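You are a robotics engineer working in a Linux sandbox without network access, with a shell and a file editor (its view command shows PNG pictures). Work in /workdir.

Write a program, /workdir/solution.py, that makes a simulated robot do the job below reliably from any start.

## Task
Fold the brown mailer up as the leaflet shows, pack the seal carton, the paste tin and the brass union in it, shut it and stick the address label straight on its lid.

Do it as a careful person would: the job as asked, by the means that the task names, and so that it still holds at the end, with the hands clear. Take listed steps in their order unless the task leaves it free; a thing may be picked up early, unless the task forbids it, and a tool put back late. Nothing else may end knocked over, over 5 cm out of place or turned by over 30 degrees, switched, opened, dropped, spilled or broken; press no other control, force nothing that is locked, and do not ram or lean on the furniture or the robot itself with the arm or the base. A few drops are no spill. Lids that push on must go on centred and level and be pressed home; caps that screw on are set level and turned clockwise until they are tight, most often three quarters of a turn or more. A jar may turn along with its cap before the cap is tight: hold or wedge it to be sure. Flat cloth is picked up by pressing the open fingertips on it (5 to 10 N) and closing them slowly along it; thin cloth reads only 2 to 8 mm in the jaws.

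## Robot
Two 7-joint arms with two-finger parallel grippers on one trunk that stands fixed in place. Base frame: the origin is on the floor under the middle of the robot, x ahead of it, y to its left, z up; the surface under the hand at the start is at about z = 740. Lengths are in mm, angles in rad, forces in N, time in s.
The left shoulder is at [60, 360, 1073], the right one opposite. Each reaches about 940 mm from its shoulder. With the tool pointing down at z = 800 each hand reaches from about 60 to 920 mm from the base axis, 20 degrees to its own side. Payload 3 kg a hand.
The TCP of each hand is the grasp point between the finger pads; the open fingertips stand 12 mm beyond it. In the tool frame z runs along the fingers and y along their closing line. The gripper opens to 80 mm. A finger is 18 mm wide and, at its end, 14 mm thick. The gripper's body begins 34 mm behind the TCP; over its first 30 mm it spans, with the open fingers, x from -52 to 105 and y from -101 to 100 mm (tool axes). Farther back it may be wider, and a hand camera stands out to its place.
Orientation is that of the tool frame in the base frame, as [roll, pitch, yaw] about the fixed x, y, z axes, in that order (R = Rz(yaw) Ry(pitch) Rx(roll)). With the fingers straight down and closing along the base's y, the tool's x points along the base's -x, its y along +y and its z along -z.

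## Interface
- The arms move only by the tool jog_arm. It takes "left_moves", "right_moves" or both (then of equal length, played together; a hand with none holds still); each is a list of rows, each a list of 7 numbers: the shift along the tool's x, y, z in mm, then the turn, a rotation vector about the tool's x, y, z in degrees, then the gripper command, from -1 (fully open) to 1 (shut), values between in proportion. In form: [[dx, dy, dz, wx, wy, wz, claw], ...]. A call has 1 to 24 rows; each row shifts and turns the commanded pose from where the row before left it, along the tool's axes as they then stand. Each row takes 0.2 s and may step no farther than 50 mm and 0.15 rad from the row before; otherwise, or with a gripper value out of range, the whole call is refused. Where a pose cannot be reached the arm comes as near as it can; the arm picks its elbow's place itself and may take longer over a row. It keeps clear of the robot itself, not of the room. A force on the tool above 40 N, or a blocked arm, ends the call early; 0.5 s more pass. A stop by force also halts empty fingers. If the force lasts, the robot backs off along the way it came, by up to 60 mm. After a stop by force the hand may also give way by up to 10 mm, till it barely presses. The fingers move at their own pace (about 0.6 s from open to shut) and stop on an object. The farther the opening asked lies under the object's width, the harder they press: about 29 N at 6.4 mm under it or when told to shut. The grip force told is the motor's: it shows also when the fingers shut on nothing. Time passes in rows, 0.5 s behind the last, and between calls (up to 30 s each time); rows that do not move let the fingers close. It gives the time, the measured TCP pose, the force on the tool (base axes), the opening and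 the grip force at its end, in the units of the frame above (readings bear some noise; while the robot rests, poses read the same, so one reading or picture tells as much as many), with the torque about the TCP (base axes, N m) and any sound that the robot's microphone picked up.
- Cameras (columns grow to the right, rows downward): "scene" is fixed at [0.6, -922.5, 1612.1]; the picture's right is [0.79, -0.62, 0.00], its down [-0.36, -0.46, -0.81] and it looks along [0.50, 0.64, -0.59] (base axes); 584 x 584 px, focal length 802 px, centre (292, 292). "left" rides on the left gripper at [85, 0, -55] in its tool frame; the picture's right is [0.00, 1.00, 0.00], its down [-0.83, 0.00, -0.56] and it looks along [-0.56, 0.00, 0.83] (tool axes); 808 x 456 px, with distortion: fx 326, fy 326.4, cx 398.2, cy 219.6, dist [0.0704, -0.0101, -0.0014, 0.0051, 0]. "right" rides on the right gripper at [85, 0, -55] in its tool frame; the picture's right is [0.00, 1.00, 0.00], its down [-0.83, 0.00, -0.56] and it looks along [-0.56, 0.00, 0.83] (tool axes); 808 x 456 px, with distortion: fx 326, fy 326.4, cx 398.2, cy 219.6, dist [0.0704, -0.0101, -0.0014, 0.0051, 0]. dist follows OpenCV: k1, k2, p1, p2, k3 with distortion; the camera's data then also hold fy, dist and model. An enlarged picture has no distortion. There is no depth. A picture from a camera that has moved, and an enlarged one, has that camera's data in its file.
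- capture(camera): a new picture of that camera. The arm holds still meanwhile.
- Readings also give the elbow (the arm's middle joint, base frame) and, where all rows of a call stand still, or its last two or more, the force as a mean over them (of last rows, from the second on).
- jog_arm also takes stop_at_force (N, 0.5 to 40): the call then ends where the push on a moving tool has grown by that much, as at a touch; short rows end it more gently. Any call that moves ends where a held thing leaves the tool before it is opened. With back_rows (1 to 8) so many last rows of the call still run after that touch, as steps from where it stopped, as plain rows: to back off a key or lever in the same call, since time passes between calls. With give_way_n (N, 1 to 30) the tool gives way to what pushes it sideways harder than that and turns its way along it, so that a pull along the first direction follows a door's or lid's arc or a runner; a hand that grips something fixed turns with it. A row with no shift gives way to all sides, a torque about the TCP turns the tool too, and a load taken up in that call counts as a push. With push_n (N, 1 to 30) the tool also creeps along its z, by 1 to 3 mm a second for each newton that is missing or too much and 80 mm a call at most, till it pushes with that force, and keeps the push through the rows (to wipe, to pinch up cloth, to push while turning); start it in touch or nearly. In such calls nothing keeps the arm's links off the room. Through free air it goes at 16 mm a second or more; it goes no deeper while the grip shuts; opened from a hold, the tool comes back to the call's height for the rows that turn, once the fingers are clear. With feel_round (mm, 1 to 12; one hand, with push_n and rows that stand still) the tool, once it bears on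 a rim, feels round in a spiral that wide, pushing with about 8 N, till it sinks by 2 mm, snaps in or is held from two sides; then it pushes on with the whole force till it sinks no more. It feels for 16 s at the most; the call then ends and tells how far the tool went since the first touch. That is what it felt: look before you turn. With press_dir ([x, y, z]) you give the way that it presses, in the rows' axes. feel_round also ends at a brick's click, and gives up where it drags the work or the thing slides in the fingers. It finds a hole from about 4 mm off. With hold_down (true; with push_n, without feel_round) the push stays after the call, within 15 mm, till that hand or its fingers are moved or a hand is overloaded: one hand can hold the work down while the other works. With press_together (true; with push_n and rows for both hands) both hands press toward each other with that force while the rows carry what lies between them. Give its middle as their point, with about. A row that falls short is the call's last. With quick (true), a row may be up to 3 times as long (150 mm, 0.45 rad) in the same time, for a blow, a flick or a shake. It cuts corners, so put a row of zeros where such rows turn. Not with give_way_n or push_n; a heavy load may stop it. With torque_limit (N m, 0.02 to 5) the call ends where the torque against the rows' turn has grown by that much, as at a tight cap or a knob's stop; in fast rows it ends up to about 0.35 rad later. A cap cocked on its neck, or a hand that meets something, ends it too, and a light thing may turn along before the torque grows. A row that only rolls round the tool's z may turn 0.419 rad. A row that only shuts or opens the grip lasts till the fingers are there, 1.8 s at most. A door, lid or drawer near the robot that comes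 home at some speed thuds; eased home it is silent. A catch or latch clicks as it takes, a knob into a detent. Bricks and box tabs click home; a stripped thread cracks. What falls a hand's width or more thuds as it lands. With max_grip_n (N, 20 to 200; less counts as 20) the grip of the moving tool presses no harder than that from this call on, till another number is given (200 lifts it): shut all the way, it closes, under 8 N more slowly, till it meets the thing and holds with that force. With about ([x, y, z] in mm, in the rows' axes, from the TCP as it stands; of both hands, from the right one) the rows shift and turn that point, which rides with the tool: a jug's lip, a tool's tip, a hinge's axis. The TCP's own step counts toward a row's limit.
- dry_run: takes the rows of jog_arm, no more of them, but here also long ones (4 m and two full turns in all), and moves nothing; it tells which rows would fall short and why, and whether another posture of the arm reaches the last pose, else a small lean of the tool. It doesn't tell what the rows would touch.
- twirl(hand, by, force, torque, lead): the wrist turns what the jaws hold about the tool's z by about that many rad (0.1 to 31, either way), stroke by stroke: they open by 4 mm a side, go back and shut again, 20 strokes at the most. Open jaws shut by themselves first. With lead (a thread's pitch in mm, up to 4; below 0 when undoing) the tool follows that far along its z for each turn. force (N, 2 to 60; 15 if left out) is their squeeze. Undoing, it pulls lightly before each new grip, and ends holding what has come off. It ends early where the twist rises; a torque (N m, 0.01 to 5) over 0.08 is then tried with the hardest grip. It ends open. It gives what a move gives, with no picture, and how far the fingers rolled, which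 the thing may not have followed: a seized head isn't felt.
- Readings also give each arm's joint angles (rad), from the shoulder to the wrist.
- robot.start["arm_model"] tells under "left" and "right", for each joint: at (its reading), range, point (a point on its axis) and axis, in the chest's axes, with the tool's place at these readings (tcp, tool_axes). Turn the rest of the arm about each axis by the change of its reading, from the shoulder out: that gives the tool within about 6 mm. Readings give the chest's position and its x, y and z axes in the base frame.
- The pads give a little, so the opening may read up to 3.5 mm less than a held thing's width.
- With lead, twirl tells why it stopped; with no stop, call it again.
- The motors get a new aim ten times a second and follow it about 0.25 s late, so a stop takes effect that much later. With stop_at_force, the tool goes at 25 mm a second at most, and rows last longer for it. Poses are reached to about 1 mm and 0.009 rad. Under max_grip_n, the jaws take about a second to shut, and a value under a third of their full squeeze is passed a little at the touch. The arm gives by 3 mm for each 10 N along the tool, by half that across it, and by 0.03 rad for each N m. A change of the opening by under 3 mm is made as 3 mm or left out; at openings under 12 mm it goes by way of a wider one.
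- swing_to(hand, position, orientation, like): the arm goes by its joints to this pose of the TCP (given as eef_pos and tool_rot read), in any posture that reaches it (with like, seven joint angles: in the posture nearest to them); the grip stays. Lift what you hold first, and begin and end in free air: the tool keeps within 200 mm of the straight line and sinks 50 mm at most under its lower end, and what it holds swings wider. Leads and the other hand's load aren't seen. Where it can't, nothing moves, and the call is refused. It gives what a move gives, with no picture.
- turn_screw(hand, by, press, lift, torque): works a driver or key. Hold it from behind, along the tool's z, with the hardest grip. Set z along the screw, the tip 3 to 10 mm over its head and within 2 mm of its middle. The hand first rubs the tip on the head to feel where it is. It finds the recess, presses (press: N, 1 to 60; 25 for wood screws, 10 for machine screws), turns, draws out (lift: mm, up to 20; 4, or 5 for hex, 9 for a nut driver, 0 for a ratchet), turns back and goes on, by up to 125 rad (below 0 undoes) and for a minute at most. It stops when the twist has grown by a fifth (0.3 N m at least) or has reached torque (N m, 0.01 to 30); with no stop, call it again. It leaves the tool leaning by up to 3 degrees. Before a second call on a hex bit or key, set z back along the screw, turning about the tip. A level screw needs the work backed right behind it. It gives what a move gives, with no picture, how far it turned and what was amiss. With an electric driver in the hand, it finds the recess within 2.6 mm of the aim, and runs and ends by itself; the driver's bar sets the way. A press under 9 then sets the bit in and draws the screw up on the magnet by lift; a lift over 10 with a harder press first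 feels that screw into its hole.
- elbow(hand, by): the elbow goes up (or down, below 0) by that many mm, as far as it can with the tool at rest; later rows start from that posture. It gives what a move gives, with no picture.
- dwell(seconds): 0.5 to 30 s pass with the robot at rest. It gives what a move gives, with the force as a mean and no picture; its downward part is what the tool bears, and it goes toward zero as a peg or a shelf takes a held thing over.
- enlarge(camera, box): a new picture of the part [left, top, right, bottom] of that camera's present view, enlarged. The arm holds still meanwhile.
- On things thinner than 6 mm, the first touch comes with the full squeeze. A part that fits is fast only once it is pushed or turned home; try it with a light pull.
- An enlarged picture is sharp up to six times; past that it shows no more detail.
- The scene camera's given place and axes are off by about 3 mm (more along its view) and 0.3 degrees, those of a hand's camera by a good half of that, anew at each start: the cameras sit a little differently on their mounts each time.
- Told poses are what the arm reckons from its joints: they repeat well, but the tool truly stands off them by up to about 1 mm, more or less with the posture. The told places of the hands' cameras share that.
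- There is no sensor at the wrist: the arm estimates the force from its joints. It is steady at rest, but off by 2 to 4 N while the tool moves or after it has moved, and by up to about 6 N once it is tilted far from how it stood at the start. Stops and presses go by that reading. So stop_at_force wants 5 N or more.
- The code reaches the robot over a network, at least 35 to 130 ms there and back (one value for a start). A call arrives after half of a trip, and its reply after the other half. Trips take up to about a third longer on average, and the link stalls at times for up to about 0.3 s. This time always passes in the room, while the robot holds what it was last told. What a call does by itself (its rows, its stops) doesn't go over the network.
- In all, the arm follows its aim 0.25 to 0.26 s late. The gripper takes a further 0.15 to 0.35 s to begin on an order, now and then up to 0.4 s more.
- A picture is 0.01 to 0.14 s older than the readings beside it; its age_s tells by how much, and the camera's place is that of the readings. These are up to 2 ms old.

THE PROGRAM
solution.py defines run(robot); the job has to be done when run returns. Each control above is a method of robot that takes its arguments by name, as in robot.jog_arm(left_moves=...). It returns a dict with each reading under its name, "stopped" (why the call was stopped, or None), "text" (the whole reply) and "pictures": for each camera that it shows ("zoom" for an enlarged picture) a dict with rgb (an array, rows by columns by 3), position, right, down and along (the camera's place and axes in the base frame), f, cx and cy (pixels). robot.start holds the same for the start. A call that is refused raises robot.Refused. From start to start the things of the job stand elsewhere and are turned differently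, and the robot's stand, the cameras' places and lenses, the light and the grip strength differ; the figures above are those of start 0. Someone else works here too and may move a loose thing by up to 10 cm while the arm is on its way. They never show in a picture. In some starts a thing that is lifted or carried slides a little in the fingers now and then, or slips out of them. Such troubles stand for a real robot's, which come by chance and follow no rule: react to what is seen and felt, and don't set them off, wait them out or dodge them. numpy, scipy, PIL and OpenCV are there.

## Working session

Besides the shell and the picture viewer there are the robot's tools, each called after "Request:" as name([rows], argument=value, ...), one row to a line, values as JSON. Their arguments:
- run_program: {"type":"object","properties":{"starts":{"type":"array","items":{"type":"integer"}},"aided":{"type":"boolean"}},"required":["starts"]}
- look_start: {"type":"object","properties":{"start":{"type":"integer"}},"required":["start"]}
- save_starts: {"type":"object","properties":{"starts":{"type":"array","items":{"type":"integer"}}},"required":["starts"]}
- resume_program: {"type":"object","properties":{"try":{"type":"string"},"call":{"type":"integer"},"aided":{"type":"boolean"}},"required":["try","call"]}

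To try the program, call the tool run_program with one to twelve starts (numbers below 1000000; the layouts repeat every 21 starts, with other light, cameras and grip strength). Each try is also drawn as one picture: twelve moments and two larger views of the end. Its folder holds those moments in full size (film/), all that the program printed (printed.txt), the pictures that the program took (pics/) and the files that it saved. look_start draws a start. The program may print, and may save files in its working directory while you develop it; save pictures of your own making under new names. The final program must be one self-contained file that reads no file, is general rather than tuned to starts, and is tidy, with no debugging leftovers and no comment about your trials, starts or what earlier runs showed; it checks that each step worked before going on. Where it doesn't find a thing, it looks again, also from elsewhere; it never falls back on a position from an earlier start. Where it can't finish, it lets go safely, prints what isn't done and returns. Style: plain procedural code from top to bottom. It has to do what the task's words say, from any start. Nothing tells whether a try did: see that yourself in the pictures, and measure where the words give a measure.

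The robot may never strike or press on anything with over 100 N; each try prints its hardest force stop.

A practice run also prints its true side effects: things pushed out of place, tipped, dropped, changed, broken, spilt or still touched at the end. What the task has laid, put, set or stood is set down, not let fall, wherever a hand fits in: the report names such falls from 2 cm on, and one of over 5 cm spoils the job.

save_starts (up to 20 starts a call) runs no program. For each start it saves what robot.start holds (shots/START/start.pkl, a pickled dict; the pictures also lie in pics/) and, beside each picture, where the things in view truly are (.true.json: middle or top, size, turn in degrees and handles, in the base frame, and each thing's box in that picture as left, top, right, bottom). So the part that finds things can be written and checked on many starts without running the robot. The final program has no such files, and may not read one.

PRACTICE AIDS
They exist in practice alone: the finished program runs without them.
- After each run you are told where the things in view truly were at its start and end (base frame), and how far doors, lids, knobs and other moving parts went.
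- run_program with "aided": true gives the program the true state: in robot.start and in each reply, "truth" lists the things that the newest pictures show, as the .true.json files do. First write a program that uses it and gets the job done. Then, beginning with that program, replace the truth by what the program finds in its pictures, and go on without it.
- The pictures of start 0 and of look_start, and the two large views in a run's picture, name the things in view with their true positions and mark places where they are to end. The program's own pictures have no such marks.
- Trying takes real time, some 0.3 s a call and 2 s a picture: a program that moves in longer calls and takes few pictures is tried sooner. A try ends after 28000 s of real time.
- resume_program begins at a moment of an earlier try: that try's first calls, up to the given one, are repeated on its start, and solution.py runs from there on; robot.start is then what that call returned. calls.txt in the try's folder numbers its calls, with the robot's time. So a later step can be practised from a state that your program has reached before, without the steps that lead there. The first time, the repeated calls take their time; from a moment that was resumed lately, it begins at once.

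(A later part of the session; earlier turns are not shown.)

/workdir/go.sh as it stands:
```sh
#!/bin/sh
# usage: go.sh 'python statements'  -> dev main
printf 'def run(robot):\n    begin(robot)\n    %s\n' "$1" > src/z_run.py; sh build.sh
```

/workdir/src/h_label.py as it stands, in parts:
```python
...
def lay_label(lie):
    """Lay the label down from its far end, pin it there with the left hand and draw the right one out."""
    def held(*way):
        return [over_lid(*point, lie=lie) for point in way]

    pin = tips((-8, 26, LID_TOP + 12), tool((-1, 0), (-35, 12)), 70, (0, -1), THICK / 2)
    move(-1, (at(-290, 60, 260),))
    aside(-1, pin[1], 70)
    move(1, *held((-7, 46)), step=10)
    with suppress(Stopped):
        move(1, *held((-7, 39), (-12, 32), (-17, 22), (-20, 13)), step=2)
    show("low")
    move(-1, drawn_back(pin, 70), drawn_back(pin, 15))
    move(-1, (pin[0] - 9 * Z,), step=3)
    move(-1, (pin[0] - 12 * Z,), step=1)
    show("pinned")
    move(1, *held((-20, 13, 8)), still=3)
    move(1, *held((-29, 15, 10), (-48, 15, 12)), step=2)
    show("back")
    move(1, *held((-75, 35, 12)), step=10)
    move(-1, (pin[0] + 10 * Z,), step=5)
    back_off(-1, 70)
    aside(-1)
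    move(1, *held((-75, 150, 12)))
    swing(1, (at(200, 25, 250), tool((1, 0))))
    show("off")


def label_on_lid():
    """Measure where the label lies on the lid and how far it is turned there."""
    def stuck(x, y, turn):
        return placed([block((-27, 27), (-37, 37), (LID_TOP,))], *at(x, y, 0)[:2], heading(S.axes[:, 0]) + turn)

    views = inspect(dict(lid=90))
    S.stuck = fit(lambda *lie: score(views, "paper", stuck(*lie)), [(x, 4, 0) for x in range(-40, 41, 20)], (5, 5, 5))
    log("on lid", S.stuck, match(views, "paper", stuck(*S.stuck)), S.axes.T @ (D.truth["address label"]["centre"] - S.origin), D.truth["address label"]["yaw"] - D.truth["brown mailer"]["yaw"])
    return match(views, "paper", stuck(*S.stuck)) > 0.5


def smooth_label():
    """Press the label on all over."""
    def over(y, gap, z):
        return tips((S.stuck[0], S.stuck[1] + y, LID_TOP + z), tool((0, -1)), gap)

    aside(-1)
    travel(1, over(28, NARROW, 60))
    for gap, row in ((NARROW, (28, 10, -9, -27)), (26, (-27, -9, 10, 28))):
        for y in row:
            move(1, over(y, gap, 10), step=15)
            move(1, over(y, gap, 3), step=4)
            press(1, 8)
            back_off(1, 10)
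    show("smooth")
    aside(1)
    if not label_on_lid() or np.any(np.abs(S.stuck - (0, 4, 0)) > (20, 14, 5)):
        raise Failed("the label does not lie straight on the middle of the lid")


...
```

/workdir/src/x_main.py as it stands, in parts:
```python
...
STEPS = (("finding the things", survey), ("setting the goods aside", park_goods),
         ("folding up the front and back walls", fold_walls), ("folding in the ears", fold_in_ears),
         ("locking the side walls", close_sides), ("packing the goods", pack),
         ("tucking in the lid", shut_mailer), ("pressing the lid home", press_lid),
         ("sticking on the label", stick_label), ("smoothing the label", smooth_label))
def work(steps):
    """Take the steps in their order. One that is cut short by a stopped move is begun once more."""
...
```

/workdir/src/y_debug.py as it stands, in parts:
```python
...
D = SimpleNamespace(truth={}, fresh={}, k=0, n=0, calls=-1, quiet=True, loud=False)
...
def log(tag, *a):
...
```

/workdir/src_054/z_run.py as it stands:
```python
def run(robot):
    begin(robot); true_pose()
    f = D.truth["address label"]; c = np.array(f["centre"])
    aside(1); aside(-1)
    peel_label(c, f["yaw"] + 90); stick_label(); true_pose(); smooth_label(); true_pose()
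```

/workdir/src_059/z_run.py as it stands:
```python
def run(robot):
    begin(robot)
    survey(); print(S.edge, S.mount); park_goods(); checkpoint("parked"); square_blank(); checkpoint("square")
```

Request:
resume_program(try="073_start15", call=765, aided=true)

```text
start 15: the program ran to its end; ended at 1444 s after 104 calls; force stops 0; side effects: none; picture: runs/077_start15/film.png
truly, at the start (base frame, mm): brown mailer middle [652.0, -99.0, 741.0], turned -1.0 degrees; seal carton middle [858.0, 158.0, 748.0], turned 73.0 degrees; brown mailer inside top [652.0, -95.0, 743.0], turned -1.0 degrees; paste tin middle [510.0, 237.0, 748.0], turned 138.0 degrees; brass union middle [712.0, 218.0, 748.0], turned 166.0 degrees; address label middle [592.0, -377.0, 815.0], turned -62.0 degrees; label feeder middle [632.0, -355.0, 777.0], turned -62.0 degrees; brown mailer front wall middle [650.0, -181.0, 741.0], turned to 0.0 degrees (shut 90.0, open 0.0); brown mailer left front ear middle [537.0, -177.0, 741.0], turned to -0.0 degrees (shut 90.0, open 0.0); brown mailer tuck flap middle [658.0, 142.0, 741.0], turned to -0.0 degrees (shut 90.0, open 0.0); brown mailer left outer wall middle [529.0, -96.0, 741.0], turned to -0.0 degrees (shut 90.0, open 0.0); brown mailer left lid wing middle [553.0, 68.0, 741.0], turned to 0.0 degrees (shut 90.0, open 0.0); brown mailer left wall top middle [497.0, -95.0, 741.0], turned to 0.0 degrees (shut 90.0, open 0.0); brown mailer lid middle [656.0, 64.0, 741.0], turned to -0.0 degrees (shut 90.0, open 0.0); brown mailer right front ear middle [763.0, -183.0, 741.0], turned to -0.0 degrees (shut 90.0, open 0.0); brown mailer left inner wall middle [465.0, -94.0, 741.0], turned to 0.0 degrees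 (shut 90.0, open 0.0)
truly, at the end (base frame, mm): address label middle [556.0, 150.0, 799.0], turned -84.0 degrees; brown mailer right wall top middle [560.0, 62.0, 800.0], turned to 89.8 degrees (shut 90.0, open 0.0); brown mailer left wall top middle [542.0, 242.0, 800.0], turned to 89.9 degrees (shut 90.0, open 0.0); brown mailer right outer wall middle [560.0, 59.0, 771.0], turned to 89.5 degrees (shut 90.0, open 0.0); brown mailer left outer wall middle [542.0, 245.0, 771.0], turned to 89.5 degrees (shut 90.0, open 0.0); brown mailer left lid wing middle [544.0, 231.0, 776.0], turned to 97.8 degrees (shut 90.0, open 0.0); brown mailer right lid wing middle [560.0, 73.0, 776.0], turned to 96.3 degrees (shut 90.0, open 0.0); brown mailer right inner wall middle [559.0, 66.0, 771.0], turned to 89.5 degrees (shut 90.0, open 0.0); brown mailer left inner wall middle [542.0, 238.0, 771.0], turned to 89.4 degrees (shut 90.0, open 0.0); brown mailer lid middle [551.0, 152.0, 797.0], turned to 91.5 degrees (shut 90.0, open 0.0); brown mailer back wall middle [604.0, 157.0, 771.0], turned to 91.0 degrees (shut 90.0, open 0.0); brown mailer tuck flap middle [500.0, 147.0, 769.0], turned to 88.0 degrees (shut 90.0, open 0.0); brown mailer front wall middle [497.0, 147.0, 770.0], turned to 89.4 degrees (shut 90.0, open 0.0); label feeder middle [632.0, -355.0, 777.0], turned -62.0 degrees
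truly, parts that move: brown mailer front wall turns from 90 (shut) to 0 (open) degrees: 0 at the start, 0 to 89.9 on the way, 89.4 at the end; brown mailer left front ear turns from 90 (shut) to 0 (open) degrees: -0 at the start, -0 to 89.5 on the way, 89.5 at the end; brown mailer tuck flap turns from 90 (shut) to 0 (open) degrees: -0 at the start, -0 to 116.1 on the way, 88 at the end; brown mailer left outer wall turns from 90 (shut) to 0 (open) degrees: -0 at the start, -0 to 89.5 on the way, 89.5 at the end; brown mailer left lid wing turns from 90 (shut) to 0 (open) degrees: 0 at the start, 0 to 97.9 on the way, 97.8 at the end; brown mailer left wall top turns from 90 (shut) to 0 (open) degrees: 0 at the start, 0 to 89.9 on the way, 89.9 at the end; brown mailer lid turns from 90 (shut) to 0 (open) degrees: -0 at the start, -0 to 91.5 on the way, 91.5 at the end; brown mailer right front ear turns from 90 (shut) to 0 (open) degrees: -0 at the start, -0 to 89.5 on the way, 89.5 at the end
  label t=1293 [ 592. -377.   29.] err [-0.1  0.1  0.8] 0.94
  mailer t=1314 [552. 148. -84.] err [ 2.2 -3.3  0.3] 0.93 lid=90/92
== peeled: call 783 t=1316 v58
  lie t=1332 [-0.  23.2 -0.4] 0.82 [-1.6  0.4 22. ] 0.67
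  mailer t=1380 [550. 148. -85.] err [ 0.7 -2.5 -1.3] 0.94 lid=90/92
  on lid t=1380 [0.6 5.7 2.4] 0.86 [ 0.9  5.2 59. ] 0.0
== stick_label: call 820 t=1382 v61
  mailer t=1442 [551. 150. -85.] err [-0.1 -2.2 -1.2] 0.92 lid=90/92
  on lid t=1442 [0.6 6.  1.9] 0.89 [ 0.2  5.  59. ] 0.0
== smooth_label: call 868 t=1444 v63
The mailer is folded, packed, shut and labelled.
```

```bash
cd /workdir; sed -i 's/held((-7, 46))/held((-11, 46))/; s/held((-7, 39), (-12, 32), (-17, 22), (-20, 13))/held((-11, 39), (-16, 32), (-21, 22), (-24, 13))/; s/held((-20, 13, 8))/held((-24, 13, 8))/; s/held((-29, 15, 10), (-48, 15, 12))/held((-33, 15, 10), (-52, 15, 12))/; s/np.abs(S.stuck - (0, 4, 0)) > (20, 14, 5)/np.abs(S.stuck) > (20, 14, 6)/; s/\[(x, 4, 0) for x/[(x, 0, 0) for x/; s/tips((-8, 26, LID_TOP/tips((-8, 22, LID_TOP/' src/h_label.py; ./go.sh 'work(STEPS)'
cp -r src src_077
```

```text
(no output)
```

Request:
run_program(starts=[0,7,12,13,17], aided=true)

```text
start 0: the program ran to its end; ended at 1268 s after 832 calls; force stops 4, the hardest at 48 N; side effects: none; picture: runs/078_start0/film.png
truly, at the start (base frame, mm): brown mailer middle [615.0, 38.0, 741.0], turned 151.0 degrees; seal carton middle [514.0, 244.0, 748.0], turned -179.0 degrees; brown mailer inside top [613.0, 34.0, 743.0], turned 151.0 degrees; paste tin middle [788.0, 240.0, 748.0], turned -9.0 degrees; brass union middle [579.0, 282.0, 748.0], turned -79.0 degrees; address label middle [790.0, -362.0, 815.0], turned -81.0 degrees; brown mailer left lid wing middle [625.0, -156.0, 741.0], turned to 0.0 degrees (shut 90.0, open 0.0); brown mailer tuck flap middle [498.0, -173.0, 741.0], turned to -0.0 degrees (shut 90.0, open 0.0); brown mailer lid middle [535.0, -105.0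, 741.0], turned to -0.0 degrees (shut 90.0, open 0.0); brown mailer left back ear middle [674.0, -88.0, 741.0], turned to 0.0 degrees (shut 90.0, open 0.0); brown mailer back wall middle [574.0, -34.0, 741.0], turned to -0.0 degrees (shut 90.0, open 0.0); brown mailer left outer wall middle [722.0, -22.0, 741.0], turned to -0.0 degrees (shut 90.0, open 0.0); brown mailer left wall top middle [750.0, -37.0, 741.0], turned to 0.0 degrees (shut 90.0, open 0.0); brown mailer right lid wing middle [445.0, -55.0, 741.0], turned to 0.0 degrees (shut 90.0, open 0.0); brown mailer left inner wall middle [778.0, -53.0, 741.0], turned to 0.0 degrees (shut 90.0, open 0.0); label feeder middle [835.0, -355.0, 777.0], turned -81.0 degrees
truly, at the end (base frame, mm): address label middle [790.0, -362.0, 815.0], turned -81.0 degrees; brown mailer left wall top middle [605.0, 271.0, 800.0], turned to 89.0 degrees (shut 90.0, open 0.0); brown mailer left outer wall middle [605.0, 275.0, 771.0], turned to 89.5 degrees (shut 90.0, open 0.0); brown mailer left inner wall middle [605.0, 268.0, 771.0], turned to 90.3 degrees (shut 90.0, open 0.0); brown mailer left lid wing middle [607.0, 261.0, 776.0], turned to 97.4 degrees (shut 90.0, open 0.0); brown mailer right wall top middle [622.0, 92.0, 800.0], turned to 87.3 degrees (shut 90.0, open 0.0); brown mailer right outer wall middle [622.0, 88.0, 771.0], turned to 89.5 degrees (shut 90.0, open 0.0); brown mailer right inner wall middle [621.0, 96.0, 771.0], turned to 92.0 degrees (shut 90.0, open 0.0); brown mailer lid middle [614.0, 182.0, 797.0], turned to 91.5 degrees (shut 90.0, open 0.0); brown mailer back wall middle [666.0, 186.0, 771.0], turned to 91.1 degrees (shut 90.0, open 0.0); brown mailer tuck flap middle [563.0, 177.0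, 769.0], turned to 88.0 degrees (shut 90.0, open 0.0); brown mailer front wall middle [560.0, 177.0, 770.0], turned to 89.3 degrees (shut 90.0, open 0.0); label feeder middle [835.0, -355.0, 777.0], turned -81.0 degrees; leaflet middle [1057.0, -173.0, 873.0], turned -100.0 degrees
truly, parts that move: brown mailer left lid wing turns from 90 (shut) to 0 (open) degrees: 0 at the start, 0 to 164.7 on the way, 97.4 at the end; brown mailer tuck flap turns from 90 (shut) to 0 (open) degrees: -0 at the start, -0 to 115.1 on the way, 88 at the end; brown mailer lid turns from 90 (shut) to 0 (open) degrees: -0 at the start, -0.5 to 91.5 on the way, 91.5 at the end; brown mailer left back ear turns from 90 (shut) to 0 (open) degrees: 0 at the start, -22.2 to 157 on the way, 89.5 at the end; brown mailer back wall turns from 90 (shut) to 0 (open) degrees: -0 at the start, -0 to 145.7 on the way, 91.1 at the end; brown mailer left outer wall turns from 90 (shut) to 0 (open) degrees: -0 at the start, -0 to 90.5 on the way, 89.5 at the end; brown mailer left wall top turns from 90 (shut) to 0 (open) degrees: 0 at the start, 0 to 99.3 on the way, 89 at the end; brown mailer right lid wing turns from 90 (shut) to 0 (open) degrees: 0 at the start, 0 to 165.8 on the way, 98.3 at the end
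Stopped at sticking on the label: the mailer could not be brought to the working place. Not done: sticking on the label, smoothing the label.

start 7: the program ran to its end; ended at 512 s after 391 calls; force stops 0; side effects: none; picture: runs/078_start7/film.png
truly, at the start (base frame, mm): brown mailer middle [628.0, 177.0, 741.0], turned -85.0 degrees; seal carton middle [867.0, 460.0, 748.0], turned -19.0 degrees; brown mailer inside top [632.0, 177.0, 743.0], turned -85.0 degrees; paste tin middle [779.0, 384.0, 748.0], turned -100.0 degrees; brass union middle [673.0, 457.0, 748.0], turned -19.0 degrees; address label middle [736.0, -248.0, 815.0], turned -106.0 degrees; brown mailer right front ear middle [556.0, 58.0, 741.0], turned to -0.0 degrees (shut 90.0, open 0.0); brown mailer right inner wall middle [643.0, -9.0, 741.0], turned to 0.0 degrees (shut 90.0, open 0.0); brown mailer right wall top middle [641.0, 23.0, 741.0], turned to 0.0 degrees (shut 90.0, open 0.0); brown mailer right outer wall middle [638.0, 55.0, 741.0], turned to -0.0 degrees (shut 90.0, open 0.0); brown mailer front wall middle [546.0, 171.0, 741.0], turned to 0.0 degrees (shut 90.0, open 0.0); brown mailer right back ear middle [718.0, 70.0, 741.0], turned to 0.0 degrees (shut 90.0, open 0.0); brown mailer back wall middle [711.0, 183.0, 741.0], turned to -0.0 degrees (shut 90.0, open 0.0); brown mailer left front ear middle [539.0, 284.0, 741.0], turned to -0.0 degrees (shut 90.0, open 0.0); brown mailer right lid wing middle [800.0, 87.0, 741.0], turned to 0.0 degrees (shut 90.0, open 0.0); label feeder middle [780.0, -261.0, 777.0], turned -106.0 degrees
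truly, at the end (base frame, mm): brown mailer middle [742.0, 206.0, 747.0], turned -62.0 degrees; seal carton middle [830.0, 486.0, 748.0], turned -19.0 degrees; brown mailer inside top [746.0, 208.0, 748.0], turned -62.0 degrees; paste tin middle [780.0, 387.0, 749.0], turned -99.0 degrees; brass union middle [724.0, 486.0, 748.0], turned -18.0 degrees; address label middle [736.0, -248.0, 815.0], turned -106.0 degrees; label feeder middle [780.0, -261.0, 777.0], turned -106.0 degrees; brown mailer left lid wing middle [835.0, 372.0, 773.0], turned to 0.8 degrees (shut 90.0, open 0.0); brown mailer left inner wall middle [655.0, 372.0, 749.0], turned to -0.0 degrees (shut 90.0, open 0.0); brown mailer left back ear middle [760.0, 344.0, 750.0], turned to 0.6 degrees (shut 90.0, open 0.0); brown mailer left wall top middle [670.0, 344.0, 748.0], turned to -0.0 degrees (shut 90.0, open 0.0); brown mailer left outer wall middle [685.0, 315.0, 748.0], turned to 1.0 degrees (shut 90.0, open 0.0); brown mailer right inner wall middle [829.0, 41.0, 748.0], turned to -0.0 degrees (shut 90.0, open 0.0); brown mailer right front ear middle [741.0, 78.0, 780.0], turned to 0.0 degrees (shut 90.0, open 0.0); brown mailer right wall top middle [814.0, 69.0, 748.0], turned to -0.0 degrees (shut 90.0, open 0.0); brown mailer left front ear middle [636.0, 279.0, 780.0], turned to 0.8 degrees (shut 90.0, open 0.0)
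truly, parts that move: brown mailer right front ear turns from 90 (shut) to 0 (open) degrees: -0 at the start, -0 to -0 on the way, 0 at the end; brown mailer right inner wall turns from 90 (shut) to 0 (open) degrees: 0 at the start, 0 to 0 on the way, -0 at the end; brown mailer right wall top turns from 90 (shut) to 0 (open) degrees: 0 at the start, 0 to 0 on the way, -0 at the end; brown mailer right outer wall turns from 90 (shut) to 0 (open) degrees: -0 at the start, -0 to 1 on the way, 0.1 at the end; brown mailer front wall turns from 90 (shut) to 0 (open) degrees: 0 at the start, 0 to 117.4 on the way, 67.5 at the end; brown mailer right back ear turns from 90 (shut) to 0 (open) degrees: 0 at the start, 0 to 0 on the way, 0 at the end; brown mailer back wall turns from 90 (shut) to 0 (open) degrees: -0 at the start, -0 to 54.7 on the way, 22.6 at the end; brown mailer left front ear turns from 90 (shut) to 0 (open) degrees: -0 at the start, -0.7 to 0.8 on the way, 0.8 at the end
Stopped at folding up the front and back walls: the mailer could not be brought to the working place. Not done: folding up the front and back walls, folding in the ears, locking the side walls, packing the goods, tucking in the lid, pressing the lid home, sticking on the label, smoothing the label.

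start 12: the program ran to its end; ended at 1129 s after 713 calls; force stops 2, the hardest at 42 N; side effects: none; picture: runs/078_start12/film.png
truly, at the start (base frame, mm): brown mailer middle [631.0, -132.0, 741.0], turned 96.0 degrees; seal carton middle [495.0, 158.0, 748.0], turned 77.0 degrees; brown mailer inside top [627.0, -133.0, 743.0], turned 96.0 degrees; paste tin middle [661.0, 274.0, 748.0], turned -25.0 degrees; brass union middle [754.0, 260.0, 748.0], turned -170.0 degrees; address label middle [735.0, -439.0, 815.0], turned -68.0 degrees; brown mailer right inner wall middle [612.0, 53.0, 741.0], turned to 0.0 degrees (shut 90.0, open 0.0); brown mailer left lid wing middle [479.0, -252.0, 741.0], turned to 0.0 degrees (shut 90.0, open 0.0); brown mailer left back ear middle [562.0, -253.0, 741.0], turned to 0.0 degrees (shut 90.0, open 0.0); brown mailer lid middle [469.0, -149.0, 741.0], turned to -0.0 degrees (shut 90.0, open 0.0); brown mailer back wall middle [549.0, -141.0, 741.0], turned to -0.0 degrees (shut 90.0, open 0.0); brown mailer right wall top middle [615.0, 22.0, 741.0], turned to 0.0 degrees (shut 90.0, open 0.0); brown mailer left outer wall middle [644.0, -254.0, 741.0], turned to -0.0 degrees (shut 90.0, open 0.0); brown mailer left wall top middle [647.0, -286.0, 741.0], turned to 0.0 degrees (shut 90.0, open 0.0); brown mailer tuck flap middle [392.0, -157.0, 741.0], turned to -0.0 degrees (shut 90.0, open 0.0); brown mailer right outer wall middle [619.0, -10.0, 741.0], turned to -0.0 degrees (shut 90.0, open 0.0)
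truly, at the end (base frame, mm): brown mailer middle [567.0, 146.0, 741.0], turned -90.0 degrees; seal carton middle [725.0, 366.0, 748.0], turned 79.0 degrees; brown mailer inside top [571.0, 146.0, 743.0], turned -90.0 degrees; brass union middle [829.0, 365.0, 748.0], turned -170.0 degrees; address label middle [735.0, -439.0, 815.0], turned -68.0 degrees; brown mailer left wall top middle [566.0, 275.0, 789.0], turned to 69.8 degrees (shut 90.0, open 0.0); brown mailer left inner wall middle [566.0, 258.0, 817.0], turned to 0.9 degrees (shut 90.0, open 0.0); brown mailer right lid wing middle [623.0, 43.0, 852.0], turned to 0.0 degrees (shut 90.0, open 0.0); brown mailer left lid wing middle [622.0, 250.0, 852.0], turned to 0.8 degrees (shut 90.0, open 0.0); brown mailer left outer wall middle [566.0, 258.0, 764.0], turned to 50.5 degrees (shut 90.0, open 0.0); brown mailer right wall top middle [567.0, 56.0, 800.0], turned to 89.0 degrees (shut 90.0, open 0.0); brown mailer right outer wall middle [567.0, 53.0, 771.0], turned to 89.5 degrees (shut 90.0, open 0.0); brown mailer right back ear middle [598.0, 56.0, 770.0], turned to 89.4 degrees (shut 90.0, open 0.0); brown mailer right front ear middle [537.0, 56.0, 769.0], turned to 89.5 degrees (shut 90.0, open 0.0); brown mailer right inner wall middle [567.0, 60.0, 771.0], turned to 90.3 degrees (shut 90.0, open 0.0); brown mailer left back ear middle [597.0, 236.0, 770.0], turned to 89.9 degrees (shut 90.0, open 0.0)
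truly, parts that move: brown mailer right inner wall turns from 90 (shut) to 0 (open) degrees: 0 at the start, 0 to 110.2 on the way, 90.3 at the end; brown mailer left lid wing turns from 90 (shut) to 0 (open) degrees: 0 at the start, 0 to 0.9 on the way, 0.8 at the end; brown mailer left back ear turns from 90 (shut) to 0 (open) degrees: 0 at the start, -24.3 to 158.1 on the way, 89.9 at the end; brown mailer lid turns from 90 (shut) to 0 (open) degrees: -0 at the start, -0.5 to 10.3 on the way, 0.6 at the end; brown mailer back wall turns from 90 (shut) to 0 (open) degrees: -0 at the start, -0 to 146.5 on the way, 88.4 at the end; brown mailer right wall top turns from 90 (shut) to 0 (open) degrees: 0 at the start, -0.2 to 98.2 on the way, 89 at the end; brown mailer left outer wall turns from 90 (shut) to 0 (open) degrees: -0 at the start, -0 to 90.5 on the way, 50.5 at the end; brown mailer left wall top turns from 90 (shut) to 0 (open) degrees: 0 at the start, -0.1 to 125.7 on the way, 69.8 at the end
Stopped at locking the side walls: it did not stay folded: left outer, left top, left inner. Not done: locking the side walls, packing the goods, tucking in the lid, pressing the lid home, sticking on the label, smoothing the label.

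start 13: the program ran to its end; ended at 940 s after 595 calls; force stops 3, the hardest at 222 N; side effects: none; picture: runs/078_start13/film.png
truly, at the start (base frame, mm): brown mailer middle [652.0, 29.0, 741.0], turned 91.0 degrees; seal carton middle [810.0, 275.0, 748.0], turned -60.0 degrees; brown mailer inside top [648.0, 29.0, 743.0], turned 91.0 degrees; paste tin middle [509.0, 318.0, 748.0], turned 117.0 degrees; brass union middle [890.0, 224.0, 748.0], turned -159.0 degrees; address label middle [566.0, -267.0, 815.0], turned -85.0 degrees; label feeder middle [612.0, -263.0, 777.0], turned -85.0 degrees; brown mailer left inner wall middle [655.0, -158.0, 741.0], turned to 0.0 degrees (shut 90.0, open 0.0); brown mailer left wall top middle [654.0, -126.0, 741.0], turned to 0.0 degrees (shut 90.0, open 0.0); brown mailer left outer wall middle [654.0, -94.0, 741.0], turned to -0.0 degrees (shut 90.0, open 0.0); brown mailer left back ear middle [573.0, -86.0, 741.0], turned to 0.0 degrees (shut 90.0, open 0.0); brown mailer right inner wall middle [649.0, 215.0, 741.0], turned to 0.0 degrees (shut 90.0, open 0.0); brown mailer left front ear middle [735.0, -83.0, 741.0], turned to -0.0 degrees (shut 90.0, open 0.0); brown mailer left lid wing middle [490.0, -77.0, 741.0], turned to 0.0 degrees (shut 90.0, open 0.0); brown mailer right wall top middle [649.0, 184.0, 741.0], turned to 0.0 degrees (shut 90.0, open 0.0); brown mailer right back ear middle [569.0, 141.0, 741.0], turned to 0.0 degrees (shut 90.0, open 0.0)
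truly, at the end (base frame, mm): brown mailer middle [576.0, 156.0, 741.0], turned -93.0 degrees; seal carton middle [831.0, 364.0, 748.0], turned -60.0 degrees; brown mailer inside top [580.0, 156.0, 743.0], turned -93.0 degrees; paste tin middle [725.0, 365.0, 749.0], turned 118.0 degrees; brown mailer right inner wall middle [566.0, -6.0, 804.0], turned to 1.4 degrees (shut 90.0, open 0.0); label feeder middle [612.0, -263.0, 777.0], turned -85.0 degrees; brown mailer left inner wall middle [586.0, 343.0, 742.0], turned to 0.0 degrees (shut 90.0, open 0.0); brown mailer right wall top middle [568.0, 17.0, 782.0], turned to 1.3 degrees (shut 90.0, open 0.0); brown mailer left wall top middle [585.0, 311.0, 742.0], turned to -0.0 degrees (shut 90.0, open 0.0); brown mailer right lid wing middle [634.0, 50.0, 851.0], turned to 0.0 degrees (shut 90.0, open 0.0); brown mailer left lid wing middle [645.0, 256.0, 851.0], turned to 0.2 degrees (shut 90.0, open 0.0); brown mailer left outer wall middle [583.0, 279.0, 742.0], turned to 0.0 degrees (shut 90.0, open 0.0); brown mailer right outer wall middle [569.0, 41.0, 761.0], turned to 40.7 degrees (shut 90.0, open 0.0); brown mailer left front ear middle [538.0, 247.0, 776.0], turned to 94.0 degrees (shut 90.0, open 0.0); brown mailer right back ear middle [603.0, 66.0, 771.0], turned to 92.1 degrees (shut 90.0, open 0.0); brown mailer left back ear middle [614.0, 242.0, 771.0], turned to 95.3 degrees (shut 90.0, open 0.0)
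truly, parts that move: brown mailer left inner wall turns from 90 (shut) to 0 (open) degrees: 0 at the start, 0 to 0 on the way, 0 at the end; brown mailer left wall top turns from 90 (shut) to 0 (open) degrees: 0 at the start, 0 to 0 on the way, -0 at the end; brown mailer left outer wall turns from 90 (shut) to 0 (open) degrees: -0 at the start, -0 to 2.9 on the way, 0 at the end; brown mailer left back ear turns from 90 (shut) to 0 (open) degrees: 0 at the start, -24.7 to 161.4 on the way, 95.3 at the end; brown mailer right inner wall turns from 90 (shut) to 0 (open) degrees: 0 at the start, -1.2 to 6 on the way, 1.4 at the end; brown mailer left front ear turns from 90 (shut) to 0 (open) degrees: -0 at the start, -0 to 159.1 on the way, 94 at the end; brown mailer left lid wing turns from 90 (shut) to 0 (open) degrees: 0 at the start, 0 to 0.3 on the way, 0.2 at the end; brown mailer right wall top turns from 90 (shut) to 0 (open) degrees: 0 at the start, -1.6 to 6.8 on the way, 1.3 at the end
Stopped at locking the side walls: it did not stay folded: right outer, right top, right inner. Not done: locking the side walls, packing the goods, tucking in the lid, pressing the lid home, sticking on the label, smoothing the label.

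start 17: the program ran to its end; ended at 797 s after 527 calls; force stops 2, the hardest at 43 N; side effects: none; picture: runs/078_start17/film.png
truly, at the start (base frame, mm): brown mailer middle [591.0, 129.0, 741.0], turned -108.0 degrees; seal carton middle [753.0, 340.0, 748.0], turned 112.0 degrees; brown mailer inside top [595.0, 128.0, 743.0], turned -108.0 degrees; paste tin middle [834.0, 309.0, 748.0], turned -58.0 degrees; brass union middle [673.0, 473.0, 748.0], turned 173.0 degrees; address label middle [809.0, -101.0, 815.0], turned -84.0 degrees; brown mailer right inner wall middle [533.0, -48.0, 741.0], turned to 0.0 degrees (shut 90.0, open 0.0); brown mailer right wall top middle [543.0, -18.0, 741.0], turned to 0.0 degrees (shut 90.0, open 0.0); brown mailer right front ear middle [479.0, 46.0, 741.0], turned to -0.0 degrees (shut 90.0, open 0.0); brown mailer right outer wall middle [553.0, 13.0, 741.0], turned to -0.0 degrees (shut 90.0, open 0.0); brown mailer right back ear middle [633.0, -4.0, 741.0], turned to 0.0 degrees (shut 90.0, open 0.0); brown mailer front wall middle [513.0, 154.0, 741.0], turned to 0.0 degrees (shut 90.0, open 0.0); brown mailer left front ear middle [549.0, 262.0, 741.0], turned to -0.0 degrees (shut 90.0, open 0.0); brown mailer right lid wing middle [715.0, -20.0, 741.0], turned to 0.0 degrees (shut 90.0, open 0.0); brown mailer back wall middle [669.0, 104.0, 741.0], turned to -0.0 degrees (shut 90.0, open 0.0); brown mailer left inner wall middle [648.0, 307.0, 741.0], turned to 0.0 degrees (shut 90.0, open 0.0)
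truly, at the end (base frame, mm): brown mailer middle [576.0, 162.0, 741.0], turned -94.0 degrees; seal carton middle [830.0, 365.0, 748.0], turned 112.0 degrees; brown mailer inside top [580.0, 162.0, 743.0], turned -94.0 degrees; paste tin middle [831.0, 485.0, 749.0], turned -58.0 degrees; brass union middle [724.0, 485.0, 748.0], turned 173.0 degrees; address label middle [809.0, -101.0, 815.0], turned -84.0 degrees; brown mailer left inner wall middle [588.0, 348.0, 742.0], turned to 0.0 degrees (shut 90.0, open 0.0); brown mailer left wall top middle [586.0, 316.0, 742.0], turned to -0.0 degrees (shut 90.0, open 0.0); brown mailer right wall top middle [568.0, 34.0, 789.0], turned to 75.5 degrees (shut 90.0, open 0.0); brown mailer right inner wall middle [569.0, 53.0, 815.0], turned to 0.6 degrees (shut 90.0, open 0.0); brown mailer left lid wing middle [644.0, 261.0, 852.0], turned to 0.4 degrees (shut 90.0, open 0.0); brown mailer right lid wing middle [631.0, 55.0, 852.0], turned to -1.5 degrees (shut 90.0, open 0.0); brown mailer left outer wall middle [584.0, 284.0, 742.0], turned to 0.3 degrees (shut 90.0, open 0.0); brown mailer right outer wall middle [569.0, 50.0, 764.0], turned to 50.9 degrees (shut 90.0, open 0.0); brown mailer left front ear middle [539.0, 253.0, 776.0], turned to 93.9 degrees (shut 90.0, open 0.0); brown mailer left back ear middle [614.0, 249.0, 771.0], turned to 91.3 degrees (shut 90.0, open 0.0)
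truly, parts that move: brown mailer right inner wall turns from 90 (shut) to 0 (open) degrees: 0 at the start, -31.8 to 74.9 on the way, 0.6 at the end; brown mailer right wall top turns from 90 (shut) to 0 (open) degrees: 0 at the start, -0.4 to 137.7 on the way, 75.5 at the end; brown mailer right front ear turns from 90 (shut) to 0 (open) degrees: -0 at the start, -0 to 163.9 on the way, 96.8 at the end; brown mailer right outer wall turns from 90 (shut) to 0 (open) degrees: -0 at the start, -1.4 to 90.6 on the way, 50.9 at the end; brown mailer right back ear turns from 90 (shut) to 0 (open) degrees: 0 at the start, -26.9 to 160.4 on the way, 94.2 at the end; brown mailer front wall turns from 90 (shut) to 0 (open) degrees: 0 at the start, 0 to 116.5 on the way, 67.1 at the end; brown mailer left front ear turns from 90 (shut) to 0 (open) degrees: -0 at the start, -0 to 159.4 on the way, 93.9 at the end; brown mailer right lid wing turns from 90 (shut) to 0 (open) degrees: 0 at the start, -1.6 to 0 on the way, -1.5 at the end
Stopped at locking the side walls: it did not stay folded: right outer, right top, right inner. Not done: locking the side walls, packing the goods, tucking in the lid, pressing the lid home, sticking on the label, smoothing the label.
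```

```bash
cd /workdir
cut -c1-250 runs/078_start13/log.txt | sed 's/stopped in row/row/; s/the commanded pose is now the//' 
```

```text
  brass union t=16 [896. 225.  18.] err [ 5.7  0.8 -2.7] 0.56
  blank t=16 [653.  29.  91.] err [ 1.2 -0.2 -0.1] 0.97
  label t=16 [ 567. -267.    5.] err [ 0.8 -0.2 -0.3] 0.95
== survey: call 21 t=19 v6
  grip t=30 paste tin 49 0.0
  grip t=45 paste tin 49 47.6
  grip t=61 brass union 20 18.8
  grip t=78 seal carton 60 57.6
== park_goods: call 68 t=85 v11
  blank t=99 [652.  28.  91.] err [ 0.  -1.2 -0.2] 0.96
  blank t=132 [573. 122.  92.] err [ 0.  -0.6 -0.2] 0.97
  blank t=159 [589. 149.  92.] err [ 0.5 -0.4 -0.3] 0.96
  blank t=206 [550. 163. 143.] err [-1.4 -0.1  0.4] 0.98
  blank t=232 [571. 181. 143.] err [-0.6 -0.8  0.1] 0.98
  blank t=284 [478. 145. 245.] err [-0.2  0.1 -0.5] 0.97
  blank t=310 [506. 170. 244.] err [0.8 0.2 0.4] 0.97
  blank t=352 [491. 154. 268.] err [ 1.  -0.6  0.4] 0.97
  bite t=376 3.2
  mailer t=422 [492. 152. -92.] err [0.5 0.3 0.2] 0.97 bottom=2/999 f=68/67 b=25/24 lid=-2/0
== front: call 287 t=424 v29
  mailer t=485 [490. 153. -91.] err [ 0.7 -0.7  0. ] 0.96 bottom=0/999 f=68/67 b=85/87 lid=5/2
== back: call 320 t=487 v31
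== fold_walls: call 321 t=488 v31
  bite t=498 2.8
  mailer t=519 [561. 150. -90.] err [ 0.2 -0.5 -0.4] 0.95 bottom=0/999 f=69/67 b=80/83 lid=5/1
  bite t=531 2.8
  mailer t=617 [563. 150. -90.] err [ 0.5 -0.4 -0.2] 0.96 LfE=96/94 LbE=95/96 f=68/67 b=75/74 lid=0/1
== ears-1: call 395 t=618 v35
  bite t=629 2.8
  mailer t=712 [565. 151. -90.] err [ 0.3 -1.3 -0.2] 0.96 RfE=96/96 RbE=96/92 f=69/67 b=74/76 lid=4/0
== ears1: call 442 t=714 v37
== fold_in_ears: call 443 t=715 v37
  bite t=726 2.8
  !! right t=766 row 3 (right hand): the force on the tool passed its limit at 170 N (the readin err [ 0.2  0.2 41. ] [] [ 0.5  0.4 -0.1  2.2  0.9  0.5 -0.4]
  mailer t=791 [569. 152. -91.] err [ 0.6 -2.5 -0.3] 0.96 Router=9/36 Rtop=-2/1 Rinner=66/1 f=69/67 b=88/84 lid=-4/1
  bite t=804 2.8
  !! right t=831 row 3 (right hand): the force on the tool passed its limit at 186 N (the readin err [ 0.1 -0.3 41.2] [] [ 0.4  0.4  0.1  2.3  0.8  0.4 -0.3]
  mailer t=854 [573. 153. -92.] err [ 0.7 -1.7 -0.3] 0.96 Router=15/39 Rtop=-10/1 Rinner=69/1 f=69/67 b=82/80 lid=-2/0
  bite t=866 2.8
  !! right t=906 row 3 (right hand): the force on the tool passed its limit at 222 N (the readin err [ 1.3  0.3 41.1] [] [ 0.5  0.4 -0.1  2.2  0.9  0.5 -0.3]
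  mailer t=930 [576. 154. -94.] err [-0.5 -1.5 -0.7] 0.96 Router=21/41 Rtop=-4/1 Rinner=53/1 f=71/67 b=85/84 lid=0/1
Stopped at locking the side walls: it did not stay folded: right outer, right top, right inner. Not done: locking the side walls, packing the goods, tucking in the lid, pressing the lid home, sticking on the label, smoothing the label.
```

```bash
cd /workdir; for s in 17 12; do echo "--- $s"; sed -n '/fold_in_ears/,$p' runs/078_start$s/log.txt | cut -c1-250 | sed 's/stopped in row/row/; s/the commanded pose is now the//' | grep -v "^Stopped"; done; echo --- 7;  sed -n '/park_goods/,$p' runs/078_start7/log.txt | cut -c1-250 | grep -v "^Stopped"
```

```text
--- 17
== fold_in_ears: call 355 t=541 v29
  bite t=551 2.9
  !! right t=606 row 4 (right hand): the held thing left the tool;  err [ 0.6 -0.6  1.1] [] [ 1.1  0.8 -0.4  1.7  0.3  0.8  0.6]
  mailer t=631 [569. 150. -92.] err [ 0.  -0.9 -0.5] 0.95 Router=51/52 Rtop=83/57 Rinner=98/40 f=69/67 b=88/85 lid=-1/1
  bite t=644 2.9
  !! right t=679 row 2 (right hand): the force on the tool passed its limit at 43 N (the reading err [ 3.7 -4.5 19.9] [] [0.7 0.6 0.  1.9 0.6 0.4 0.2]
  mailer t=704 [573. 156. -93.] err [-0.1  0.5 -0.5] 0.95 Router=51/51 Rtop=-8/71 Rinner=86/1 f=70/67 b=83/82 lid=0/1
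  bite t=716 2.9
  !! right t=763 row 2 (right hand): the force on the tool passed its limit at 42 N (the reading err [ 3.7 -5.7 17.9] [] [ 0.8  0.7 -0.1  1.9  0.7  0.5  0.1]
  mailer t=788 [576. 161. -94.] err [ 0.1 -1.2 -0.2] 0.95 Router=52/51 Rtop=-3/76 Rinner=86/1 f=69/67 b=86/86 lid=2/1
--- 12
== fold_in_ears: call 463 t=751 v39
  bite t=764 3.0
    heard: click, click
  mailer t=861 [572. 155. -88.] err [ 2.3 -0.3  0.5] 0.95 Router=91/90 Rtop=91/89 Rinner=90/90 f=90/90 b=90/88 lid=-0/1
== side1: call 530 t=863 v41
  bite t=874 3.0
  !! left t=919 row 4 (left hand): the held thing left the tool;   err [0.9 1.1 2.8] [] [ 0.2  0.5  0.   2.3 -0.3  0.4  0.5]
  mailer t=946 [576. 154. -89.] err [2.6 0.2 0.4] 0.94 Louter=52/52 Ltop=3/57 Linner=90/32 f=90/90 b=90/88 lid=-0/1
  bite t=958 3.0
  mailer t=976 [561. 150. -90.] err [2.6 0.5 0.5] 0.92 bottom=-0/999 f=90/90 b=90/88 lid=-0/1
  bite t=988 3.0
  !! left t=1022 row 3 (left hand): the force on the tool passed its limit at 41 N (the readings err [ 3.8 10.3 13.9] [] [ 0.1  0.4  0.1  2.3  0.8  0.5 -0.5]
  mailer t=1047 [565. 149. -90.] err [3.  0.8 0.4] 0.95 Louter=51/49 Ltop=-9/67 Linner=82/3 f=90/90 b=90/88 lid=-0/1
  bite t=1059 3.0
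  !! left t=1094 row 3 (left hand): the force on the tool passed its limit at 42 N (the readings err [ 2.3  9.4 14.9] [] [ 0.1  0.4  0.1  2.3  0.8  0.5 -0.5]
  mailer t=1120 [569. 147. -90.] err [1.9 1.2 0.5] 0.95 Louter=52/50 Ltop=-3/70 Linner=78/1 f=90/90 b=90/88 lid=-0/1
--- 7
== park_goods: call 46 t=53 v8
  blank t=66 [629. 177. 275.] err [ 1.2 -0.  -0.3] 0.96
  blank t=94 [528. 145. 273.] err [ 0.4 -0.1  0.3] 0.97
  blank t=119 [548. 148. 274.] err [0.9 0.8 0.6] 0.97
  blank t=160 [549. 150. 269.] err [ 0.1  0.2 -0. ] 0.97
  bite t=186 2.9
  mailer t=231 [531. 147. -95.] err [-3.2  0.7  0. ] 0.95 bottom=2/999 f=68/64 b=1/23 lid=1/0
  blank t=239 [531. 146. 265.] err [-2.8 -0.1  0. ] 0.95
  blank t=264 [581. 151. 269.] err [-0.9  0.3  0.6] 0.80
  blank t=273 [581. 151. 268.] err [-1.4  0.3  0.4] 0.83
  blank t=299 [568. 149. 270.] err [ 0.9 -0.6  0.3] 0.87
  blank t=323 [548. 151. 271.] err [0.9 0.4 0.7] 0.86
  bite t=347 0.0
  mailer t=373 [550. 156. -88.] err [-4.2 -0.7 -0.1] 0.97 bottom=23/999 f=68/68 b=23/22 lid=0/0
== front: call 275 t=375 v30
  bite t=385 0.0
  mailer t=405 [598. 158. -81.] err [-3.4 -0.8  0.1] 0.97 bottom=23/999 f=67/67 b=24/23 lid=-1/0
  bite t=417 0.0
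  mailer t=437 [645. 167. -74.] err [-3.7 -1.2  0.6] 0.97 bottom=23/999 f=68/67 b=23/22 lid=-1/0
  bite t=448 0.0
  mailer t=469 [690. 181. -68.] err [-4.  -1.2  0.5] 0.97 bottom=23/999 f=69/67 b=24/22 lid=-1/0
  bite t=483 0.0
  mailer t=503 [742. 206. -62.] err [ 0.2 -0.3 -0. ] 0.98 bottom=6/999 f=69/68 b=23/23 lid=-0/0
```

```bash
cd /workdir; sed -n '/fold_in_ears/,$p' runs/078_start0/log.txt | cut -c1-230 | sed 's/stopped in row/row/; s/the commanded pose is now the//' | grep -v "^Stopped"; grep -h '!!' runs/078_start{0,12,17}/log.txt | head -4 | cut -c1-200
```

```text
== fold_in_ears: call 371 t=592 v31
  bite t=603 3.0
    heard: click, click
  mailer t=697 [569. 153. -89.] err [ 0.9 -0.4 -0.3] 0.95 Router=94/90 Rtop=90/87 Rinner=89/92 f=90/90 b=90/88 lid=1/1
== side1: call 438 t=699 v33
  bite t=710 3.0
    heard: click, click
  mailer t=791 [569. 153. -89.] err [-0.1  0.1 -0.3] 0.95 Louter=91/90 Ltop=87/89 Linner=75/90 f=91/90 b=90/89 lid=2/1
== side-1: call 499 t=794 v35
== close_sides: call 500 t=794 v35
  grip t=810 brass union 46 45.8
  mailer t=828 [570. 151. -90.] err [ 0.8 -1.8 -0.7] 0.99 lid=-0/1
  brass union t=828 [544. 133.  92.] err [ 1.5 -5.9  0. ] 0.59
  packed t=828 {'brass union': 18} {'brass union': -26}
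  grip t=843 paste tin 49 47.8
  mailer t=859 [570. 151. -90.] err [ 1.  -2.  -0.6] 0.99 lid=0/1
  paste tin t=859 [582. 117.  -5.] err [ 2.6 -5.1  0. ] 0.76
  brass union t=859 [542. 133.  87.] err [ 0.  -6.  -4.5] 0.56
  packed t=859 {'brass union': 18, 'paste tin': 34} {'brass union': -28, 'paste tin': 11}
  grip t=876 seal carton 40 38.8
  mailer t=891 [570. 151. -90.] err [ 1.  -1.9 -0.6] 0.98 lid=-0/1
  paste tin t=891 [583. 115. 157.] err [ 3.9 -7.1 -0. ] 0.73
  brass union t=891 [543. 132.  89.] err [ 0.7 -7.2 -2.9] 0.56
  packed t=891 {'seal carton': -33, 'brass union': 19, 'paste tin': 36} {'seal carton': -4, 'brass union': -27, 'paste tin': 13}
== pack: call 569 t=898 v41
  bite t=910 9.5
  mailer t=954 [571. 153. -90.] err [-0.2 -0.1  0.4] 0.94 Lwing=84/98 lid=4/4 tuck flap=-0/1
== wing-1: call 602 t=956 v43
  bite t=967 9.5
  mailer t=1011 [569. 154. -89.] err [-0.6 -0.5 -0.3] 0.94 Rwing=99/98 lid=4/4 tuck flap=0/1
== wing1: call 635 t=1013 v45
  bite t=1031 3.0
  mailer t=1065 [568. 154. -89.] err [-0.2 -0.1  0.3] 0.95 lid=5/4 tuck flap=47/48
== tuck: call 664 t=1067 v47
  mailer t=1119 [562. 160. -85.] err [-1.3 -0.2 -0.7] 0.96 lid=85/83 tuck flap=95/96
== tucked: call 700 t=1121 v49
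== shut_mailer: call 701 t=1122 v49
  lid height t=1143 58.47
  mailer t=1151 [562. 161. -85.] err [-1.1  0.2 -1. ] 0.95 lid=90/92 tuck flap=90/88
== press_lid: call 720 t=1153 v51
  !! right t=1161 row 3 (right hand): the force on the tool passed its limit at 47 N (the reading err [ 2.9  6.6 25.4] [] [ 0.8  0.7  0.1  1.7 -0.1  0.6 -0.7]
  mailer t=1179 [574. 166. -85.] err [-0.8  0.1  0.2] 0.96 bottom=2/999 f=91/89 b=92/91 lid=90/92
  !! right t=1188 row 3 (right hand): the force on the tool passed its limit at 48 N (the reading err [ 2.8  5.3 25.6] [] [ 0.8  0.7  0.   1.7 -0.1  0.7 -0.8]
  mailer t=1205 [587. 171. -85.] err [-1.  -0.7 -0.2] 0.96 bottom=2/999 f=91/89 b=92/91 lid=90/92
  !! right t=1215 row 3 (right hand): the force on the tool passed its limit at 48 N (the reading err [ 2.9  5.1 25.9] [] [ 0.8  0.8  0.1  1.6 -0.1  0.7 -0.8]
  mailer t=1233 [599. 177. -85.] err [-0.9  0.1 -0.1] 0.96 bottom=2/999 f=91/89 b=92/91 lid=90/92
  !! right t=1242 row 3 (right hand): the force on the tool passed its limit at 45 N (the reading err [ 3.1  6.5 25.8] [] [ 0.8  0.8  0.   1.6 -0.1  0.7 -0.8]
  mailer t=1260 [612. 182. -85.] err [-0.8 -0.3 -0. ] 0.97 bottom=2/999 f=91/89 b=92/91 lid=90/92
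  !! right t=1161 stopped in row 3 (right hand): the force on the tool passed its limit at 47 N (the reading err [ 2.9  6.6 25.4] [] [ 0.8  0.7  0.1  1.7 -0.1  0.6 -0.7]
  !! right t=1188 stopped in row 3 (right hand): the force on the tool passed its limit at 48 N (the reading err [ 2.8  5.3 25.6] [] [ 0.8  0.7  0.   1.7 -0.1  0.7 -0.8]
  !! right t=1215 stopped in row 3 (right hand): the force on the tool passed its limit at 48 N (the reading err [ 2.9  5.1 25.9] [] [ 0.8  0.8  0.1  1.6 -0.1  0.7 -0.8]
  !! right t=1242 stopped in row 3 (right hand): the force on the tool passed its limit at 45 N (the reading err [ 3.1  6.5 25.8] [] [ 0.8  0.8  0.   1.6 -0.1  0.7 -0.8]
```

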